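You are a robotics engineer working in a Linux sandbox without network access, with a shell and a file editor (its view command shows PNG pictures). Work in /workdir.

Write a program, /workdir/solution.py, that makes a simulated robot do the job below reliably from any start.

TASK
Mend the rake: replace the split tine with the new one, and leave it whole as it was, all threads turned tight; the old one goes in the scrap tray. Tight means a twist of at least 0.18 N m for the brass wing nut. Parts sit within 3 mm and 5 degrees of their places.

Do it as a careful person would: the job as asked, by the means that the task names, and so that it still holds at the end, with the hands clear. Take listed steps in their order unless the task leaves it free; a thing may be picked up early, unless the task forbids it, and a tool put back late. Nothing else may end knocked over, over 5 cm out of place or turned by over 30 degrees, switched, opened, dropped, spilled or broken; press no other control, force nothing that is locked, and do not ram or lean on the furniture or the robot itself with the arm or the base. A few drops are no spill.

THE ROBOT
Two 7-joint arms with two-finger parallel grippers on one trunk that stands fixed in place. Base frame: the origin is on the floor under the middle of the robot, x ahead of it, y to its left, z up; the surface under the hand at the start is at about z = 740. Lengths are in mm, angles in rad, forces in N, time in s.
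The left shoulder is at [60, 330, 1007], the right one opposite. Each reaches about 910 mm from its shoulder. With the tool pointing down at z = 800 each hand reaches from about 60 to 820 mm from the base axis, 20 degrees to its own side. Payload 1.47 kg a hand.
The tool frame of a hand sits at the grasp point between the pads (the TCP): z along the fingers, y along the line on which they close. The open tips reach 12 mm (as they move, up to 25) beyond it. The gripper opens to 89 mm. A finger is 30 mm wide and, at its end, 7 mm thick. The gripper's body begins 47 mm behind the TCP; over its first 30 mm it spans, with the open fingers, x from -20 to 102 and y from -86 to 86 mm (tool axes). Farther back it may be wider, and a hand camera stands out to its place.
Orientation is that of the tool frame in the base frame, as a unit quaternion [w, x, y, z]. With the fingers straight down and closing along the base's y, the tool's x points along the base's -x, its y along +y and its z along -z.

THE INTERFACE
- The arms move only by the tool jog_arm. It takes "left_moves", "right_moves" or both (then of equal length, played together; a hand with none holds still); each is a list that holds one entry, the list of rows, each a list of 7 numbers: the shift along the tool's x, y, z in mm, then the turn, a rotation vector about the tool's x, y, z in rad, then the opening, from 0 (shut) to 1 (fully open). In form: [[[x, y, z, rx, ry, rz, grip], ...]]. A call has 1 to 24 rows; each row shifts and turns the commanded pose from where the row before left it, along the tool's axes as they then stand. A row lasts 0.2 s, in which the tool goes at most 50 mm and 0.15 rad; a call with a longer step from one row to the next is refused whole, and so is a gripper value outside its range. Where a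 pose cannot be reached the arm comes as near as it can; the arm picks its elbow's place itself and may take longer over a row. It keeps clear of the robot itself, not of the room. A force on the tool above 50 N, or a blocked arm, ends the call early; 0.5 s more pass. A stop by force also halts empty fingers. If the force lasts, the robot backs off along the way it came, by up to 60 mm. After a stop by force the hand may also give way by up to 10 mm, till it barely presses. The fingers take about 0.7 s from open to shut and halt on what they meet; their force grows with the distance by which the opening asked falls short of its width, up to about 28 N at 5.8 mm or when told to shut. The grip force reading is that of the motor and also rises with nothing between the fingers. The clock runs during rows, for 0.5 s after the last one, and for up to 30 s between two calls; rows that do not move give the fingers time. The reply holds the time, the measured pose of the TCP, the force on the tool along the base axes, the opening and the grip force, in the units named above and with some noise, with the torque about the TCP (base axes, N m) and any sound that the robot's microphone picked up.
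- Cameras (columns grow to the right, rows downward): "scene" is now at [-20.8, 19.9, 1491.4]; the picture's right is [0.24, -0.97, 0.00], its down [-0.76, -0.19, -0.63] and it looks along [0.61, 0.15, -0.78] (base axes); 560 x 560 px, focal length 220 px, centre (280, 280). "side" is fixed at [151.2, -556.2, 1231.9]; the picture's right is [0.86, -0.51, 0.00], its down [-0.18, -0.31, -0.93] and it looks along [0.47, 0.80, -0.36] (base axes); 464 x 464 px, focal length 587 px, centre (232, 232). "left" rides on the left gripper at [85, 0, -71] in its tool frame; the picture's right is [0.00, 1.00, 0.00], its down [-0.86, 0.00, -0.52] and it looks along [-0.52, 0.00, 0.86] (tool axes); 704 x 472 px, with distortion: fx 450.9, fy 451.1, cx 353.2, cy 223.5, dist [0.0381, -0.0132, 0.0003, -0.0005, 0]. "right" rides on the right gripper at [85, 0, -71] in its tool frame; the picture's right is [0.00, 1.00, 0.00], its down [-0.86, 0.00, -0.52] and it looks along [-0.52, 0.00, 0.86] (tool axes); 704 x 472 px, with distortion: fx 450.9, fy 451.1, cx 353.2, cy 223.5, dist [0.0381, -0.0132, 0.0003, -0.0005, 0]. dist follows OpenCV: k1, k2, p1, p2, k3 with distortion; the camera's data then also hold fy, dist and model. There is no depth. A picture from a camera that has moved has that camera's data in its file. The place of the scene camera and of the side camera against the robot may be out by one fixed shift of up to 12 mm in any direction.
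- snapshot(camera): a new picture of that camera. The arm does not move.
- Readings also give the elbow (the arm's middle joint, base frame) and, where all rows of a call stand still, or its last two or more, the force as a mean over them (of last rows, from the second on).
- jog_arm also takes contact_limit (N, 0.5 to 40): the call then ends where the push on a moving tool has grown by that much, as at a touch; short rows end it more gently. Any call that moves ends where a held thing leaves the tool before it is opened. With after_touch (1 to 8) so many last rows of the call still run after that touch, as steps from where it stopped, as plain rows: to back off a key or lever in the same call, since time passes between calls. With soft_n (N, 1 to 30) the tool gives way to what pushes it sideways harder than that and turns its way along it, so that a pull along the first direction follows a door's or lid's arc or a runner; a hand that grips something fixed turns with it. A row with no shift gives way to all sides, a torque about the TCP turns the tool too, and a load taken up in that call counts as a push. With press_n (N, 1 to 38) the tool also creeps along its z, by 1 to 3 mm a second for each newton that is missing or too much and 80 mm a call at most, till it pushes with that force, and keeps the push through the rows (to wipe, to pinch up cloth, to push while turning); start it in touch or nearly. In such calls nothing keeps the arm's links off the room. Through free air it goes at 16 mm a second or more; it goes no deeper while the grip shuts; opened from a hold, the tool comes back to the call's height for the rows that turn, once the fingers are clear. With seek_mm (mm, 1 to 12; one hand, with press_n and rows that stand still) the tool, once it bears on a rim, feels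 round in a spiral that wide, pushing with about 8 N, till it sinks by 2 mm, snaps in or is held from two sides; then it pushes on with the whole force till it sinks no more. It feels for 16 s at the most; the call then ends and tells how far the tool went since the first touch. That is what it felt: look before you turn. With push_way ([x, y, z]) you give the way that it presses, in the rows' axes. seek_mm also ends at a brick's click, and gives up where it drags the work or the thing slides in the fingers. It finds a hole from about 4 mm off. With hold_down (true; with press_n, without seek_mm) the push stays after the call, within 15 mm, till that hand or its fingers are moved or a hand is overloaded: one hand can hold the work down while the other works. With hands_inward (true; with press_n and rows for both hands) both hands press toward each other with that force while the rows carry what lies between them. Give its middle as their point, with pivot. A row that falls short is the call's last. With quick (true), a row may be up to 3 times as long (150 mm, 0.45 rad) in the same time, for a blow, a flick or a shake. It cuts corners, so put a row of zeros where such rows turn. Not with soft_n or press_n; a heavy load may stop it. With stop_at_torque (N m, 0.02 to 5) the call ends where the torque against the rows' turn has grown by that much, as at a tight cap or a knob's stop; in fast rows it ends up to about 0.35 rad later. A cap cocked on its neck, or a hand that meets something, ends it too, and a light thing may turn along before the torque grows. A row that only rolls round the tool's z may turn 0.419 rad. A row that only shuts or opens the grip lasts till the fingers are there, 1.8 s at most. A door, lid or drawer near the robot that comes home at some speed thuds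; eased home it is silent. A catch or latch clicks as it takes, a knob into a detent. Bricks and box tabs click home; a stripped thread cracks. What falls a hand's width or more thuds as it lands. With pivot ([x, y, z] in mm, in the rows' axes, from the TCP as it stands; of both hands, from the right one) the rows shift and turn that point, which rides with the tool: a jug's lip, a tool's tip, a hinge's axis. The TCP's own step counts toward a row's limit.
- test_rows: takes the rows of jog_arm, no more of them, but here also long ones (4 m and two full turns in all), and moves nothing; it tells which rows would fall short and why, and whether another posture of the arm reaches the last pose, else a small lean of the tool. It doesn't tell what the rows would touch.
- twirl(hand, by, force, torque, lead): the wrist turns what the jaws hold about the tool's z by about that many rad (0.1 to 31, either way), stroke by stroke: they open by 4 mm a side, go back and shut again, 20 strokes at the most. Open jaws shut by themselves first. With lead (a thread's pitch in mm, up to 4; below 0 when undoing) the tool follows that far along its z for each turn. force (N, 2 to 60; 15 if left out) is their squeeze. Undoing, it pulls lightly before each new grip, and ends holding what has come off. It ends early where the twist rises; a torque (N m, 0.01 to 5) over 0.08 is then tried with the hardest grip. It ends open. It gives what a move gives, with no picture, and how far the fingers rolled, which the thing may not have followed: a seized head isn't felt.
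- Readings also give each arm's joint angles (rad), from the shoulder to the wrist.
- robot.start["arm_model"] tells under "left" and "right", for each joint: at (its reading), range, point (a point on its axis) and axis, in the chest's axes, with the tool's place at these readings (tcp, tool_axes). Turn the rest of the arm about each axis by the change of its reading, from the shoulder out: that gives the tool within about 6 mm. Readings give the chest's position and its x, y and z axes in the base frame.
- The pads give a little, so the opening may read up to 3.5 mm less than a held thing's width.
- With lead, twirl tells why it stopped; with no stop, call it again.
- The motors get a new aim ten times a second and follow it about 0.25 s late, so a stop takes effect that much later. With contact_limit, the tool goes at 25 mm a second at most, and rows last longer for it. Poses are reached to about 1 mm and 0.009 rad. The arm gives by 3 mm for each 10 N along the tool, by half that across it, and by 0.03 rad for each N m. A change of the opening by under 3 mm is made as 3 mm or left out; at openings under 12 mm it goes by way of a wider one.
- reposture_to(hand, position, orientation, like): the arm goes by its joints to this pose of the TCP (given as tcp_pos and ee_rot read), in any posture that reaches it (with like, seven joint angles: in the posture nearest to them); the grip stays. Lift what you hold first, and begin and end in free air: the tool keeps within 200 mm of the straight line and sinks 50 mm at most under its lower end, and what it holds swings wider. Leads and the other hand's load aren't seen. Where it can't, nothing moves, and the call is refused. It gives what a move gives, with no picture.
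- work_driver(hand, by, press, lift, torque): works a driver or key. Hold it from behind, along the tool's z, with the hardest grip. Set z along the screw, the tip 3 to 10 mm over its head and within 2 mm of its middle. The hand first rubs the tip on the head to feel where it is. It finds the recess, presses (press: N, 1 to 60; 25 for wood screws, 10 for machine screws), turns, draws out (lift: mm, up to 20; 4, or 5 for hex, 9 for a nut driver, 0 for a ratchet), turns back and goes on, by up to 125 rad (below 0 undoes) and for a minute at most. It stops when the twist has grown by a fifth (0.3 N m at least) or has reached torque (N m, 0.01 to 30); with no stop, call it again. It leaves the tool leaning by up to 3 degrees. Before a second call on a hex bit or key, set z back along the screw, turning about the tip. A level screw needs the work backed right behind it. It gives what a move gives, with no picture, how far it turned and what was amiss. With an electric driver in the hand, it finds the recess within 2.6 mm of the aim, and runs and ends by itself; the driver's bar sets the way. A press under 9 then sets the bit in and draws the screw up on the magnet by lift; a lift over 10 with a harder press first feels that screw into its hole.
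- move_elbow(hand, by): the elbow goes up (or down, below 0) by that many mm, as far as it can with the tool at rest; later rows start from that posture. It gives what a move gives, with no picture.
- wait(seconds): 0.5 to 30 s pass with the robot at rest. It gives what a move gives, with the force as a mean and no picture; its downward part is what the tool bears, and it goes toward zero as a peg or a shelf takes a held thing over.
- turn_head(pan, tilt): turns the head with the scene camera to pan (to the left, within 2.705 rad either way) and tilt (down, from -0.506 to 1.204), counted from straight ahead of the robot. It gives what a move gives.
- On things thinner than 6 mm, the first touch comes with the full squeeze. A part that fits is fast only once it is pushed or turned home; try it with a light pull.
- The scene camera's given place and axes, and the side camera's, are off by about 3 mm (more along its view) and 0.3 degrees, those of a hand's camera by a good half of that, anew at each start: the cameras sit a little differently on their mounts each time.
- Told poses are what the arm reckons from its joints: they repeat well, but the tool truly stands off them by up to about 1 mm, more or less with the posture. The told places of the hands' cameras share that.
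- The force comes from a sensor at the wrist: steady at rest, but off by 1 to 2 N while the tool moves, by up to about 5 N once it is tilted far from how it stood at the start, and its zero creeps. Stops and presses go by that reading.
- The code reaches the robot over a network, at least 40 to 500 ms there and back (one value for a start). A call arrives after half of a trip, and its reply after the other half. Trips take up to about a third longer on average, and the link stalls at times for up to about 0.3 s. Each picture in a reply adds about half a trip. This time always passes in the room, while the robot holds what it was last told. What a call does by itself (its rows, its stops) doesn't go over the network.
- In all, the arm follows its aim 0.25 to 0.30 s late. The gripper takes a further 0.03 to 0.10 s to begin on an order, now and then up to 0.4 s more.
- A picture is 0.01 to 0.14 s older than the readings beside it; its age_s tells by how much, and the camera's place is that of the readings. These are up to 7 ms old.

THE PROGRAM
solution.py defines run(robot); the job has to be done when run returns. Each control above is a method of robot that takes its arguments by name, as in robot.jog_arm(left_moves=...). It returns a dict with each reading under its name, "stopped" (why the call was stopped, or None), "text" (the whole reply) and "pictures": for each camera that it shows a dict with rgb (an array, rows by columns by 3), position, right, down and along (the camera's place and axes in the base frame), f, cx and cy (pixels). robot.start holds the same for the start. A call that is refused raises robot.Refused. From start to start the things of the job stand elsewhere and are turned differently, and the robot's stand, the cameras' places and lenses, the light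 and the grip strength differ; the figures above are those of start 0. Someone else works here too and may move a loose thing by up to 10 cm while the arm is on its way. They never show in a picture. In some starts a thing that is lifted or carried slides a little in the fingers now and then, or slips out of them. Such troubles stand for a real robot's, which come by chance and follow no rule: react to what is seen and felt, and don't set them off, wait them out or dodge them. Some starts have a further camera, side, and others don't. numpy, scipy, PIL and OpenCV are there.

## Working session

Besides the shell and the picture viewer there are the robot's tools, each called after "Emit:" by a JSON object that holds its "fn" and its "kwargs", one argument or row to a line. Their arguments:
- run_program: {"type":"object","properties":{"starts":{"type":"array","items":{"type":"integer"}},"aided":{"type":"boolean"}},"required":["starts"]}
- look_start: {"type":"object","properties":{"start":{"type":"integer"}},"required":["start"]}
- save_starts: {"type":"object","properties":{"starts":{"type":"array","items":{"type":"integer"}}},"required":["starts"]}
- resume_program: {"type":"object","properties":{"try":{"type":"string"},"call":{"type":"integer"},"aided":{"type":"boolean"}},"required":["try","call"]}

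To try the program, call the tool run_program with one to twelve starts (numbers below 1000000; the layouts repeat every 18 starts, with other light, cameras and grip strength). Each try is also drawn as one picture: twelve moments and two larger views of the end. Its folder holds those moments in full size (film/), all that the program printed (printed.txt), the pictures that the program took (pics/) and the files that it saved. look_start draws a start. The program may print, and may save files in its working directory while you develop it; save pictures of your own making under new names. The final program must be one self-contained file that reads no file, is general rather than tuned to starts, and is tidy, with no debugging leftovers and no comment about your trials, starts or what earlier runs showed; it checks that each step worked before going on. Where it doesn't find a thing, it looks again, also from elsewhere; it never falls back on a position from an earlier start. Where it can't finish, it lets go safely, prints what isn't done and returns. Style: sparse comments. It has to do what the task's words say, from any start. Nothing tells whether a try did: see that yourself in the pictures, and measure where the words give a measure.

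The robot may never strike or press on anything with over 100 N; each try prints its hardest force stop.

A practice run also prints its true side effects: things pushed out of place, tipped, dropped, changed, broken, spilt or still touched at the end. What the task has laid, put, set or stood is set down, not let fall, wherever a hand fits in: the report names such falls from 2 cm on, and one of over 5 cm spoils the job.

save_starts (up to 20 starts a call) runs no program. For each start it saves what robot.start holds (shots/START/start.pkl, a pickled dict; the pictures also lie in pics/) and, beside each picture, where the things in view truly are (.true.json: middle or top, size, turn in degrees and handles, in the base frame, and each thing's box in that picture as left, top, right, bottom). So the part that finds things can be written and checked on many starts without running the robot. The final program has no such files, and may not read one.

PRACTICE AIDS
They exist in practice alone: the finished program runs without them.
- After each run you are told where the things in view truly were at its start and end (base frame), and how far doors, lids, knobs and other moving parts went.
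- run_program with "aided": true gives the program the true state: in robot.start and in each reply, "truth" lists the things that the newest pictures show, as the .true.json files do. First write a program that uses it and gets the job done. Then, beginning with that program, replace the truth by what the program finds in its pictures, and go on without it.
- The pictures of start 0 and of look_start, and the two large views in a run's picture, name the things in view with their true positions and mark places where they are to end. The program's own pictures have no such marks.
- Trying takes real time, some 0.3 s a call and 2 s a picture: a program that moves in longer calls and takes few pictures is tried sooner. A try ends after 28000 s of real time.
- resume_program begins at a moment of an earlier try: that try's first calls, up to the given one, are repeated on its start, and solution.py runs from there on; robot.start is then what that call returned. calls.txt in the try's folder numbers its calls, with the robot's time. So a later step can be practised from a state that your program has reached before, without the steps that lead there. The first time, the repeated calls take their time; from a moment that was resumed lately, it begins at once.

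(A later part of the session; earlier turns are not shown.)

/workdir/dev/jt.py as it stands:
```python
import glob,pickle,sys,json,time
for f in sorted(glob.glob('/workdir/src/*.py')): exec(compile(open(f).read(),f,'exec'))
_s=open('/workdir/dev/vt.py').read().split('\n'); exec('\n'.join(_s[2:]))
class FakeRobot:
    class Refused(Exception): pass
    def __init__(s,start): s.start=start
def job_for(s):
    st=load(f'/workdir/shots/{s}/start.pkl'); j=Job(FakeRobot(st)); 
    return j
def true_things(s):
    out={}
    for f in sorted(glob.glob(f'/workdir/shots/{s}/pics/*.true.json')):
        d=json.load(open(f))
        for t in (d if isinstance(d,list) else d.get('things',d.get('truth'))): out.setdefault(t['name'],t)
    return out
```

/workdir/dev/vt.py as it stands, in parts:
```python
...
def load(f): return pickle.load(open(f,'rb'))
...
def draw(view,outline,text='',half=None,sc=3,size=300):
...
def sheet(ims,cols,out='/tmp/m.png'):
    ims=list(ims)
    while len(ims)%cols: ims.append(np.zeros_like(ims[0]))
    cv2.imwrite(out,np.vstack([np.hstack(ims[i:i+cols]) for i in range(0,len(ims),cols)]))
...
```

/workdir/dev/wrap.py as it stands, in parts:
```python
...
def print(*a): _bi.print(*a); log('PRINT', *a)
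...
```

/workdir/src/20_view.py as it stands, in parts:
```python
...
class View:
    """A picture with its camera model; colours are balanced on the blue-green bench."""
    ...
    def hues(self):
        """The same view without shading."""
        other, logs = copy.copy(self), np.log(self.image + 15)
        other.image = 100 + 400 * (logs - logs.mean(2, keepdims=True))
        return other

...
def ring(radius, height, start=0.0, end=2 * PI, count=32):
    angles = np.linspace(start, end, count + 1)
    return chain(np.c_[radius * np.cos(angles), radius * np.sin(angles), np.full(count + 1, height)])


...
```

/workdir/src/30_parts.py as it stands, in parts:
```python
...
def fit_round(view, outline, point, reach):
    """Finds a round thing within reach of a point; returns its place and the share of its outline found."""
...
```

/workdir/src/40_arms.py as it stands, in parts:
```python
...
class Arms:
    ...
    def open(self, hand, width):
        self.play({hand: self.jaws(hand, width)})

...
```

```bash
cd /workdir && grep -n STEP runs/008_start200/log.txt | tail -1 | cut -c1-200; grep -n "seat_nut" runs/008_start200/log.txt | head -3; N=$(grep STEP runs/008_start200/log.txt | tail -1 | awk '{print $5}'); W=190 dev/lg 008_start200 $N 250
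```

```text
269:STEP screw_nuts after call 172 t 329.3 studs {left: [669.38  40.94 886.  ], right: [ 669.08 -183.41  886.  ]} err {left: [0.26 1.36 2.88], right: [ 1.14  0.08 -1.56]}
271:174 snap left _main.screw_nuts.seat_nut.fetch_nut.search.look_down
273:175 seat_nut.fetch_nut.travel t=337.4 l p=[528.2, 167.0, 806.8] y=70.2 l=[0.3 0.2] F=[-0.2, -0.2, 0.2] T=0.01 w=34.4
274:176 snap left _main.screw_nuts.seat_nut.fetch_nut
 see_keeper -> ([669.46 -68.57 874.] 1.567)
STEP screw_nuts after call 172 t 329.3 studs {left: [669.38 40.94 886.] right: [669.08 -183.41 886.]} err {left: [0.26 1.36 2.88] right: [1.14 0.08 -1.56]}
173 search.look_down.travel t=332.6 l p=[520.0 178.9 979.0] y=269.8 l=[0.1 -0.1] F=[-0.1 -0.2 0.0] T=0.01 w=46.4
 see_nut -> ([520.34 143.04 740.] 1.222)
175 seat_nut.fetch_nut.travel t=337.4 l p=[528.2 167.0 806.8] y=70.2 l=[0.3 0.2] F=[-0.2 -0.2 0.2] T=0.01 w=34.4
 see_nut -> ([520.31 142.99 740.] 1.187)
177 seat_nut.fetch_nut.go t=339.6 l p=[520.4 143.4 769.0] y=69.9 l=[-0.3 0.1] F=[-0.3 -0.1 -0.1] T=0.01 w=34.4
178 seat_nut.fetch_nut.settle t=340.9 l p=[520.3 142.0 766.8] y=69.9 l=[0.3 0.] F=[-0.2 -0.2 0.1] T=0.01 w=34.4
179 seat_nut.fetch_nut.settle t=342.1 l p=[520.7 143.3 766.5] y=69.9 l=[-0.3 0.1] F=[-0.2 -0.6 0.1] T=0.01 w=34.4
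180 seat_nut.fetch_nut.settle t=343.3 l p=[520.6 143.2 766.5] y=70.4 l=[0.3 0.] F=[-0.2 -0.1 0.1] T=0.01 w=34.4
181 seat_nut.fetch_nut.settle t=344.5 l p=[519.7 143.4 768.1] y=69.9 l=[0.2 -0.4] F=[-0.3 -0.2 0.2] T=0.01 w=34.4
182 seat_nut.fetch_nut.grip t=345.7 l p=[519.7 143.5 768.0] y=69.9 l=[-0.3 -0.5] F=[-0.1 -0.1 0.0] T=0.0 w=16.7
 fetch_nut -> <[0.2 -0.46 28.01] z=[0.002 -0.01 -1.0] x=[-0.999 -0.033 -0.002]>
183 seat_nut.travel.travel t=349.3 l p=[519.7 143.6 768.0] y=69.9 l=[-0.3 -0.5] F=[-0.2 -0.2 0.2] T=0.01 w=16.7
183 seat_nut.travel.travel t=349.3 r p=[379.2 -338.0 1016.1] y=89.6 l=[0.2 -0.] F=[-0.2 0.0 -0.2] T=0.01 w=36.0
184 screw_nuts.seat_nut.travel t=354.5 l p=[670.3 15.3 922.5] y=269.6 l=[0.2 0.2] F=[-0.3 -0.3 -0.1] T=0.01 w=16.7
 fit_held -> (<[-0.89 -0.14 28.09] z=[0.023 -0.011 -1.0] x=[-0.999 -0.025 -0.022]> 0.812)
 see_stud -> [669.46 41.65 886.]
186 screw_nuts.seat_nut.go t=356.6 l p=[669.8 41.9 918.5] y=270.2 l=[-0.2 0.1] F=[-0.1 -0.2 -0.1] T=0.01 w=16.7
187 screw_nuts.seat_nut.settle t=357.8 l p=[669.7 42.7 918.2] y=270.2 l=[-0.2 0.1] F=[-0.2 -0.3 -0.1] T=0.01 w=16.7
188 screw_nuts.seat_nut.settle t=359.0 l p=[669.5 42.4 917.9] y=269.6 l=[0.2 0.1] F=[-0.3 -0.1 -0.1] T=0.01 w=16.7
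189 screw_nuts.seat_nut.settle t=360.2 l p=[669.4 42.6 918.0] y=270.1 l=[-0.2 -0.4] F=[-0.2 -0.2 -0.1] T=0.01 w=16.7
190 screw_nuts.seat_nut.settle t=361.4 l p=[669.8 42.6 918.3] y=270.1 l=[-0.2 0.1] F=[-0.2 -0.2 -0.1] T=0.01 w=16.7
191 screw_nuts.seat_nut.feel t=363.3 l p=[669.9 42.2 911.1] y=270.1 l=[-0.3 0.2] F=[-0.3 -0.7 0.1] T=0.01 w=16.7
 >> stopped in row 6 (left hand): touch
192 seat_nut.rise.go t=364.9 l p=[670.0 42.6 924.1] y=270.1 l=[-0.2 0.1] F=[-0.3 -0.4 -0.1] T=0.0 w=16.7
193 screw_nuts.seat_nut.travel t=366.9 l p=[668.9 17.8 923.9] y=269.7 l=[-0.2 0.1] F=[-0.4 -0.1 -0.1] T=0.01 w=16.7
 fit_held -> (<[-1.23 -0.11 28.43] z=[0.021 -0.01 -1.0] x=[-1.0 -0.022 -0.021]> 0.820)
 see_stud -> [669.51 41.71 886.]
195 screw_nuts.seat_nut.go t=368.9 l p=[670.1 42.6 918.5] y=270.1 l=[-0.2 0.1] F=[0.0 -0.2 -0.1] T=0.01 w=16.7
196 screw_nuts.seat_nut.settle t=370.1 l p=[670.0 43.6 918.7] y=270.1 l=[-0.2 0.1] F=[-0.3 -0.2 0.0] T=0.01 w=16.7
197 screw_nuts.seat_nut.settle t=371.4 l p=[668.9 42.5 918.5] y=269.6 l=[0.2 0.1] F=[-0.1 -0.3 -0.2] T=0.01 w=16.7
198 screw_nuts.seat_nut.settle t=372.6 l p=[669.9 42.6 918.4] y=270.2 l=[-0.2 -0.4] F=[0.0 -0.2 -0.2] T=0.0 w=16.7
199 screw_nuts.seat_nut.settle t=373.8 l p=[669.4 43.9 917.8] y=269.6 l=[-0.2 0.1] F=[-0.1 -0.2 -0.1] T=0.01 w=16.7
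200 screw_nuts.seat_nut.feel t=375.5 l p=[669.4 43.9 912.8] y=269.6 l=[-0.2 0.1] F=[-0.2 -0.2 0.5] T=0.01 w=16.7
 >> stopped in row 6 (left hand): touch
201 seat_nut.rise.go t=377.1 l p=[669.6 43.6 924.9] y=269.6 l=[-0.2 0.1] F=[-0.1 -0.2 -0.3] T=0.01 w=16.7
202 screw_nuts.seat_nut.travel t=379.1 l p=[669.7 17.6 924.0] y=270.2 l=[-0.1 0.2] F=[-0.1 -0.1 0.0] T=0.01 w=16.7
 fit_held -> (<[-1.21 0.41 28.38] z=[0.029 -0.01 -1.0] x=[-0.999 -0.022 -0.029]> 0.820)
 see_stud -> [669.59 41.68 886.]
204 screw_nuts.seat_nut.go t=381.2 l p=[669.2 42.8 918.5] y=269.7 l=[-0.1 0.1] F=[0.0 -0.2 0.3] T=0.01 w=16.7
205 screw_nuts.seat_nut.settle t=382.4 l p=[669.2 41.8 918.5] y=270.2 l=[-0.1 -0.4] F=[-0.2 -0.1 -0.1] T=0.01 w=16.7
206 screw_nuts.seat_nut.settle t=383.6 l p=[669.4 41.7 918.5] y=269.7 l=[-0.1 0.1] F=[-0.3 -0.3 -0.1] T=0.01 w=16.7
207 screw_nuts.seat_nut.settle t=384.9 l p=[669.3 41.7 918.4] y=270.2 l=[-0.1 0.1] F=[0.0 -0.2 -0.2] T=0.0 w=16.7
208 screw_nuts.seat_nut.settle t=386.1 l p=[669.3 41.4 918.3] y=269.8 l=[-0.2 0.1] F=[-0.2 -0.1 0.0] T=0.01 w=16.7
209 screw_nuts.seat_nut.feel t=388.4 l p=[669.4 41.2 907.7] y=269.8 l=[-0.2 0.1] F=[0.5 -0.6 0.8] T=0.01 w=16.7
 >> stopped in row 9 (left hand): touch
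210 screw_nuts.seat_nut.stroke t=392.2 l p=[669.4 41.5 907.4] y=90.2 l=[-0.5 0.3] F=[0.2 0.1 0.0] T=0.02 w=16.7
211 screw_nuts.seat_nut.open t=393.4 l p=[669.4 41.4 907.4] y=90.2 l=[-0.5 0.3] F=[0.0 -0.3 0.2] T=0.0 w=45.5
212 seat_nut.rise.go t=395.1 l p=[668.7 41.7 935.1] y=90.2 l=[-0.5 0.3] F=[-0.1 -0.2 -0.1] T=0.0 w=45.5
213 search.look_down.travel t=397.9 r p=[520.3 -320.5 980.3] y=89.8 l=[-0.2 0.] F=[-0.2 0.0 -0.1] T=0.0 w=46.1
 see_nut -> ([520.5 -286.82 740.] 1.536)
215 seat_nut.fetch_nut.travel t=400.9 r p=[520.8 -262.4 806.3] y=88.1 l=[-0.1 0.1] F=[-0.4 0.1 0.0] T=0.0 w=34.0
 see_nut -> ([520.15 -286.04 740.] 1.536)
217 seat_nut.fetch_nut.go t=403.1 r p=[520.3 -285.2 768.4] y=88.1 l=[-0.1 0.1] F=[-0.3 0.1 0.0] T=0.0 w=34.0
218 seat_nut.fetch_nut.settle t=404.3 r p=[520.0 -286.3 767.3] y=88.1 l=[0.4 0.1] F=[-0.2 0.1 -0.1] T=0.0 w=34.0
219 seat_nut.fetch_nut.settle t=405.5 r p=[520.2 -285.6 766.1] y=88.1 l=[-0.1 -0.4] F=[-0.5 -0.1 0.0] T=0.0 w=34.0
220 seat_nut.fetch_nut.settle t=406.7 r p=[520.0 -286.3 767.5] y=87.6 l=[-0.1 0.1] F=[-0.4 -0.1 0.0] T=0.0 w=34.0
221 seat_nut.fetch_nut.settle t=407.9 r p=[520.0 -286.3 767.5] y=88.1 l=[-0.1 0.1] F=[-0.3 0.0 0.0] T=0.0 w=34.0
222 seat_nut.fetch_nut.grip t=409.3 r p=[520.0 -285.4 766.5] y=88.1 l=[-0.1 0.1] F=[-0.2 -0.2 -0.1] T=0.0 w=16.7
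 fetch_nut -> <[0.59 -0.21 26.5] z=[0.001 0.001 -1.0] x=[-1.0 -0.001 -0.001]>
223 screw_nuts.seat_nut.travel t=414.1 r p=[669.3 -209.6 923.4] y=269.8 l=[0.1 0.1] F=[-0.3 0.1 -0.2] T=0.01 w=16.7
 fit_held -> (<[0.02 -0.48 26.12] z=[0.019 0.001 -1.0] x=[-1.0 -0.023 -0.019]> 0.820)
 see_stud -> [669.18 -182.04 886.]
225 screw_nuts.seat_nut.go t=416.2 r p=[669.5 -181.6 916.0] y=270.2 l=[-0.4 0.1] F=[-0.2 0.0 -0.2] T=0.0 w=16.7
226 screw_nuts.seat_nut.settle t=417.4 r p=[669.5 -182.1 916.0] y=269.7 l=[0.2 -0.] F=[-0.1 0.2 -0.1] T=0.0 w=16.7
227 screw_nuts.seat_nut.settle t=418.6 r p=[669.5 -182.0 916.0] y=269.7 l=[0.2 -0.] F=[-0.3 0.0 -0.1] T=0.0 w=16.7
228 screw_nuts.seat_nut.settle t=419.9 r p=[670.4 -182.1 915.9] y=270.2 l=[-0.4 0.1] F=[-0.2 0.1 -0.2] T=0.0 w=16.7
229 screw_nuts.seat_nut.settle t=421.1 r p=[669.2 -182.0 916.1] y=269.7 l=[0.1 -0.4] F=[-0.6 0.0 -0.1] T=0.0 w=16.7
230 screw_nuts.seat_nut.feel t=422.9 r p=[669.5 -182.2 909.0] y=269.7 l=[0.1 -0.4] F=[-0.6 -0.2 -0.2] T=0.0 w=16.7
 >> stopped in row 6 (right hand): touch
231 seat_nut.rise.go t=424.5 r p=[669.0 -181.7 922.2] y=269.7 l=[0.1 -0.6] F=[-0.2 0.1 -0.2] T=0.0 w=16.7
232 screw_nuts.seat_nut.travel t=426.5 r p=[670.0 -206.9 921.3] y=270.2 l=[-0. 0.3] F=[-0.3 0.0 -0.1] T=0.0 w=16.7
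 fit_held -> (<[0.82 -0.46 26.17] z=[0.013 0.0 -1.0] x=[-1.0 0.004 -0.013]> 0.805)
 see_stud -> [669.44 -181.12 886.]
234 screw_nuts.seat_nut.go t=428.6 r p=[670.3 -182.7 916.7] y=270.2 l=[-0.4 -0.2] F=[-0.5 0.2 -0.1] T=0.0 w=16.7
235 screw_nuts.seat_nut.settle t=429.8 r p=[669.3 -181.8 915.7] y=269.6 l=[0.2 0.3] F=[-0.2 0.0 0.1] T=0.0 w=16.7
236 screw_nuts.seat_nut.settle t=431.0 r p=[670.0 -181.9 916.5] y=269.6 l=[0.1 -0.2] F=[-0.2 0.2 -0.3] T=0.0 w=16.7
237 screw_nuts.seat_nut.settle t=432.2 r p=[670.1 -181.4 915.9] y=270.2 l=[-0.4 0.2] F=[-0.2 0.0 -0.1] T=0.0 w=16.7
238 screw_nuts.seat_nut.settle t=433.4 r p=[669.9 -182.0 916.3] y=270.0 l=[0.1 -0.2] F=[-0.3 0.2 -0.4] T=0.0 w=16.7
239 screw_nuts.seat_nut.feel t=435.3 r p=[669.9 -182.2 909.2] y=270.2 l=[0.1 -0.2] F=[-0.5 0.1 -0.2] T=0.0 w=16.7
 >> stopped in row 6 (right hand): touch
240 seat_nut.rise.go t=436.9 r p=[669.9 -182.3 921.2] y=270.0 l=[0.1 -0.2] F=[-0.5 0.1 -0.2] T=0.0 w=16.7
241 screw_nuts.seat_nut.travel t=438.9 r p=[669.2 -206.9 922.1] y=269.6 l=[-0.1 0.1] F=[-0.3 0.2 -0.1] T=0.0 w=16.7
 fit_held -> (<[0.37 -0.74 26.04] z=[0.018 0.001 -1.0] x=[-1.0 -0.013 -0.018]> 0.811)
 see_stud -> [669.64 -180.87 886.]
243 screw_nuts.seat_nut.go t=441.0 r p=[670.9 -182.2 916.4] y=270.2 l=[-0.1 0.1] F=[-0.3 0.0 -0.2] T=0.0 w=16.7
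244 screw_nuts.seat_nut.settle t=442.2 r p=[669.8 -182.0 916.3] y=269.6 l=[-0.1 0.1] F=[-0.3 -0.1 -0.2] T=0.0 w=16.7
245 screw_nuts.seat_nut.settle t=443.4 r p=[670.9 -183.3 915.7] y=270.1 l=[-0.1 0.1] F=[-0.4 -0.1 -0.1] T=0.0 w=16.7
246 screw_nuts.seat_nut.settle t=444.6 r p=[670.1 -182.2 915.8] y=269.6 l=[-0.1 0.1] F=[-0.2 0.2 -0.1] T=0.0 w=16.7
247 screw_nuts.seat_nut.settle t=445.8 r p=[670.9 -182.1 915.6] y=270.2 l=[-0.1 -0.4] F=[-0.2 0.1 -0.3] T=0.0 w=16.7
248 screw_nuts.seat_nut.feel t=447.6 r p=[670.6 -182.2 908.9] y=270.2 l=[-0.1 -0.4] F=[-0.1 0.3 -0.2] T=0.01 w=16.7
 >> stopped in row 6 (right hand): touch
249 seat_nut.rise.go t=449.3 r p=[670.4 -182.1 921.4] y=270.2 l=[-0.2 -0.5] F=[-0.2 0.1 -0.3] T=0.0 w=16.7
250 screw_nuts.seat_nut.travel t=451.3 r p=[670.7 -206.5 922.0] y=269.6 l=[-0.1 0.2] F=[-0.3 0.0 -0.3] T=0.0 w=16.7
```

```bash
cd /workdir && W=150 dev/lg 006_start0 109 118; W=150 dev/lg 006_start2 110 119;  for s in 206 210; do echo == $s; grep -E "seat_nut.feel|seat_nut.stroke|fit_held|see_stud" runs/008_start$s/log.txt | tail -16 | sed 's/  */ /g' | cut -c1-150; done; grep -h "commanded pose now" runs/008_start200/log.txt | head -2
```

```text
109 go2 t=231.0 l p=[568.9 191.8 917.6] e=[-1.1 -0.2 0.6] yaw=271.1 l=[-0.57 0.56] F=[-0.1 0.5 0.9] T=[-0.07 -0.03 0.02] w=15.6 gf=28.1
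109 go2 t=231.0 r p=[569.4 -31.3 916.5] e=[-0.6 0.7 -0.5] yaw=270.0 l=[0.16 -0.] F=[0.2 -0.3 -0.3] T=[0.03 0.05 0.0] w=15.6 gf=27.8
 T keeper strip [563.0 79.0 868.0] -94.0 9 [859.0 877.0]
 T nut [569.0 194.0 901.0] 70.0 2 [890.0 912.0]
 T nut [569.0 -31.0 899.0] 69.0 0 [889.0 910.0]
112 nutdown t=234.2 l p=[569.2 192.2 912.] e=[0. 0. 0.] yaw=271.1 l=[-0.57 0.56] F=[-0.1 0.4 0.7] T=[-0.04 -0.05 0.03] w=15.6 gf=28.1
 >> stopped in row 5 (left hand): touch
 T nut [569.0 194.0 896.0] 70.0 2 [885.0 907.0]
 T nut [569.0 -31.0 899.0] 69.0 0 [889.0 910.0]
114 nutdown t=236.7 r p=[570.1 -31.7 911.7] e=[0. 0. 0.] yaw=270.0 l=[0.16 -0.] F=[0.5 -0.7 0.1] T=[-0.02 0.01 0.0] w=15.6 gf=28.2
 >> stopped in row 5 (right hand): touch
 T nut [569.0 194.0 896.0] 70.0 2 [885.0 907.0]
 T nut [570.0 -31.0 895.0] 69.0 0 [884.0 905.0]
116 screw0 t=240.5 l p=[569.2 191.9 911.9] e=[0.01 -0.29 0.7] yaw=91.3 l=[-0.65 0.48] F=[0.1 -0.7 3.1] T=[-0.06 -0.03 0.03] w=15.6 gf=28.2
116 screw0 t=240.5 r p=[569.3 -31.7 911.1] e=[-0.8 -0. 0.2] yaw=90.1 l=[0.16 -0.16] F=[0.1 -0.1 -0.2] T=[0.0 0.02 0.01] w=15.6 gf=28.0
 T nut [569.0 189.0 896.0] -110.0 2 [885.0 907.0]
 T nut [569.0 -32.0 894.0] -111.0 0 [883.0 904.0]
117 screw1 t=247.0 l p=[568.9 192.2 910.6] e=[-0.29 0.01 -0.1] yaw=91.0 l=[-0.65 0.64] F=[-0.2 0.1 0.8] T=[0.0 -0.05 0.02] w=0.0 gf=23.1
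117 screw1 t=247.0 r p=[569.7 -33.1 911.6] e=[-0.4 -1.4 1.2] yaw=89.8 l=[-0.08 -0.08] F=[-0.5 -3.4 2.7] T=[0.04 0.05 0.03] w=15.6 gf=27.9
 T nut [487.0 137.0 750.0] -144.0 0 [740.0 761.0]
 T nut [570.0 -31.0 890.0] 69.0 0 [879.0 900.0]
118 screw2 t=253.9 l p=[568.8 192.2 910.2] e=[-0.38 0.02 -0.] yaw=91.1 l=[-0.49 0.48] F=[-0.2 0.4 0.9] T=[-0.04 -0.06 0.03] w=0.0 gf=22.8
118 screw2 t=253.9 r p=[569.6 -31.7 910.3] e=[-0.5 -0.01 0.4] yaw=90.0 l=[-0.08 0.08] F=[-0.1 -2.5 0.5] T=[-0.02 0.01 -0.04] w=15.6 gf=27.2
 T nut [487.0 137.0 750.0] -144.0 0 [740.0 761.0]
 T nut [569.0 -31.0 889.0] -111.0 0 [879.0 900.0]
110 go2 t=197.0 l p=[670.4 41.7 917.1] e=[0.4 -0.3 0.1] yaw=270.0 l=[0. -0.16] F=[-0.3 0.3 0.1] T=[-0.03 -0.04 0.0] w=15.7 gf=27.2
110 go2 t=197.0 r p=[669.5 -182.5 916.6] e=[-0.5 -0.5 -0.4] yaw=270.2 l=[-0.08 0.08] F=[0.1 0.4 0.0] T=[-0.06 0.01 0.0] w=16.8 gf=28.6
 T keeper strip [670.0 -69.0 868.0] -90.0 0 [862.0 874.0]
 T nut [670.0 41.0 900.0] 69.0 0 [890.0 911.0]
 T nut [670.0 -183.0 901.0] 86.0 0 [891.0 912.0]
113 nutdown t=199.4 l p=[670.3 42.1 907.4] e=[0. 0. 0.] yaw=270.0 l=[0. -0.16] F=[-0.1 0.0 0.7] T=[0.02 -0.05 -0.01] w=15.7 gf=28.1
 >> stopped in row 8 (left hand): touch
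 T nut [670.0 41.0 890.0] 69.0 0 [880.0 901.0]
 T nut [670.0 -183.0 901.0] 86.0 0 [891.0 912.0]
115 nutdown t=201.8 r p=[669.9 -182.1 905.6] e=[0. 0. 0.] yaw=270.2 l=[0.08 0.08] F=[0.6 0.6 0.6] T=[-0.01 0.07 -0.01] w=16.8 gf=28.2
 >> stopped in row 8 (right hand): touch
 T nut [670.0 41.0 890.0] 69.0 0 [880.0 901.0]
 T nut [670.0 -183.0 890.0] 86.0 0 [880.0 901.0]
117 screw0 t=205.1 l p=[670.7 42.4 906.9] e=[0.4 0.3 0.3] yaw=89.8 l=[0. 0.16] F=[-0.9 0.5 0.4] T=[-0.01 -0.04 -0.02] w=15.7 gf=27.6
117 screw0 t=205.1 r p=[669.4 -182.3 905.1] e=[-0.5 -0.2 0.3] yaw=90.0 l=[0. -0.] F=[0.4 0.5 0.2] T=[-0.05 0.05 -0.05] w=16.8 gf=28.0
 T nut [670.0 43.0 890.0] -111.0 0 [879.0 900.0]
 T nut [670.0 -181.0 890.0] -94.0 0 [879.0 900.0]
118 screw1 t=211.7 l p=[669.9 42.4 906.3] e=[-0.4 0.3 0.2] yaw=90.0 l=[-0.24 -0.08] F=[0.2 0.0 0.8] T=[-0.02 -0.07 -0.03] w=15.7 gf=27.8
118 screw1 t=211.7 r p=[670.3 -182.1 904.4] e=[0.4 -0. 0.1] yaw=89.9 l=[0.16 -0.16] F=[0.9 0.9 0.2] T=[-0.05 0.04 -0.05] w=16.8 gf=27.9
 T nut [670.0 41.0 889.0] 69.0 0 [879.0 900.0]
 T nut [670.0 -183.0 889.0] 86.0 0 [879.0 900.0]
119 screw2 t=217.8 l p=[669.8 41.6 906.] e=[-0.51 -0.5 0.4] yaw=90.0 l=[-0.16 -0.] F=[-2.1 -1.6 1.2] T=[-0.01 -0.02 -0.03] w=15.7 gf=27.9
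119 screw2 t=217.8 r p=[669.5 -182.6 904.3] e=[-0.4 -0.5 0.5] yaw=89.9 l=[0. -0.] F=[0.8 1.2 0.5] T=[0.01 0.07 -0.05] w=16.8 gf=27.5
 T nut [670.0 42.0 889.0] -111.0 0 [878.0 899.0]
 T nut [669.0 -182.0 889.0] -94.0 0 [878.0 899.0]
== 206
 see_stud -> [619.89 91.21 886. ]
 see_stud -> [ 619.99 -131.73 886. ]
 fit_held -> (<[-54.64 0.13 13.92] z=[-0.009, -0.0, -1.0] x=[1.0, 0.0, -0.009]>, 0.679)
 fit_held -> (<[-51.48 -1.34 13.89] z=[-0.015, -0.0, -1.0] x=[-1.0, 0.007, 0.015]>, 0.785)
 fit_held -> (<[-55.02 0.54 14.15] z=[-0.007, -0.0, -1.0] x=[1.0, -0.001, -0.007]>, 0.670)
 fit_held -> (<[-51.58 -0.37 14.11] z=[-0.014, -0.0, -1.0] x=[-1.0, 0.001, 0.014]>, 0.833)
 fit_held -> (<[-55.14 0.56 14.36] z=[-0.009, -0.0, -1.0] x=[1.0, -0.003, -0.009]>, 0.689)
 fit_held -> (<[-51.16 -0.48 14.23] z=[-0.02, -0.0, -1.0] x=[-1.0, 0.001, 0.02]>, 0.615)
 fit_held -> (<[-2.74 0.17 27.03] z=[0.038, -0.0, -0.999] x=[-0.999, -0.012, -0.038]>, 0.828)
 see_stud -> [620.5 91.68 886. ]
185 screw_nuts.seat_nut.feel t=401.4 l p=[620.4, 93.6, 907.3] y=269.9 l=[-0.2 0. ] F=[0.0, 0.1, -0.2] T=0.0 w=16.7
186 screw_nuts.seat_nut.stroke t=405.5 l p=[619.6, 92.1, 906.7] y=89.8 l=[ 0. -0.] F=[-1.4, -3.1, 0.1] T=0.03 w=16.7
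 fit_held -> (<[-0.94 -0.39 26.49] z=[0.01, 0.001, -1.0] x=[-1.0, -0.029, -0.01]>, 0.852)
 see_stud -> [ 618.74 -130.1 886. ]
206 screw_nuts.seat_nut.feel t=440.4 r p=[619.3, -130.1, 906.3] y=269.6 l=[ 0. -0.] F=[0.2, -0.1, 0.8] T=0.0 w=16.7
207 screw_nuts.seat_nut.stroke t=445.2 r p=[619.2, -130.4, 905.7] y=89.7 l=[-0.2 0. ] F=[-0.2, -2.3, 0.4] T=0.02 w=16.7
== 210
 fit_held -> (<[-55.22 0.25 13.47] z=[0.001, -0.0, -1.0] x=[1.0, 0.002, 0.001]>, 0.651)
 fit_held -> (<[-53.71 0.2 13.4 ] z=[-0.019, -0.0, -1.0] x=[-1.0, -0.0, 0.019]>, 0.949)
 fit_held -> (<[-55.02 0.22 13.42] z=[0.003, -0.0, -1.0] x=[1.0, 0.0, 0.003]>, 0.689)
 fit_held -> (<[-53.6 0.08 13.3 ] z=[-0.017, -0.0, -1.0] x=[-1.0, -0.001, 0.017]>, 0.949)
 fit_held -> (<[-55.22 0.07 12.55] z=[0.003, -0.0, -1.0] x=[1.0, 0.001, 0.003]>, 0.717)
 fit_held -> (<[-53.81 -0.05 12.75] z=[-0.025, -0.0, -1.0] x=[-1.0, 0.001, 0.025]>, 0.897)
 fit_held -> (<[-54.89 -0. 11.87] z=[0.006, 0.0, -1.0] x=[1.0, 0.002, 0.006]>, 0.689)
 fit_held -> (<[-53.6 0.1 12.03] z=[-0.03, -0.0, -1.0] x=[-1.0, -0.001, 0.03]>, 1.000)
 fit_held -> (<[-1.54 -0.1 27.26] z=[0.024, 0.003, -1.0] x=[-0.998, -0.058, -0.024]>, 0.797)
 see_stud -> [569.88 -8.32 886. ]
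196 screw_nuts.seat_nut.feel t=403.3 l p=[569.5, -6.8, 908.4] y=269.7 l=[0.3 0.2] F=[0.4, -0.6, -2.3] T=0.02 w=16.8
197 screw_nuts.seat_nut.stroke t=407.3 l p=[569.3, -8.1, 908.8] y=89.8 l=[ 0.2 -0. ] F=[0.2, -3.0, -3.7] T=0.03 w=16.8
 fit_held -> (<[-1.02 -0.64 26.54] z=[0.008, -0.003, -1.0] x=[-1.0, 0.006, -0.008]>, 0.789)
 see_stud -> [ 568.76 -230.92 886. ]
217 screw_nuts.seat_nut.feel t=442.3 r p=[569.4, -231.1, 906.0] y=269.8 l=[0.4 0.4] F=[1.5, -0.8, 1.0] T=-0.02 w=16.8
218 screw_nuts.seat_nut.stroke t=446.7 r p=[569.4, -231.7, 905.6] y=89.4 l=[0.4 0.1] F=[1.2, -3.3, 0.5] T=0.03 w=16.8
    >> stopped in row 9 (left hand): the force on the tool changed by as much as was asked; the commanded pose now lies on the row's line, as far along as the tool got
    >> stopped in row 9 (right hand): the force on the tool changed by as much as was asked; the commanded pose now lies on the row's line, as far along as the tool got
```

```bash
cd /workdir && python3 - <<'E'
exec(open('/workdir/dev/jt.py').read())
ims=[]
for f,pt in [(glob.glob('runs/008_start213/102_*')[0],(570.09,-221.39,848)),(glob.glob('runs/008_start213/100_*')[0],(570.09,-221.39,848))]:
    d=load(f); v=View(d['pic'],d['err']); p,found=fit_round(v,ring(7.8,0),np.array(pt),5); print(p,found)
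    ims.append(draw(v,ring(7.8,0)+p,'%.2f'%found,half=70,size=400))
    p,found=fit_round(v.hues(),ring(7.8,0),np.array(pt),5); print(p,found)
for f in sorted(glob.glob('runs/008_start200/*seat_nut_right.pkl'))[:2]:
    d=load(f); v=View(d['pic'],d['err']); ims.append(draw(v,ring(3,0)+d['studs']['right'],f[-30:],half=110,size=400))
sheet(ims,4)
E
```

```text
[ 569.77 -221.22  848.  ] 0.5
[ 569.74 -221.7   848.  ] 0.53125
[ 570.42 -220.85  848.  ] 0.6875
[ 569.87 -220.9   848.  ] 0.84375
```

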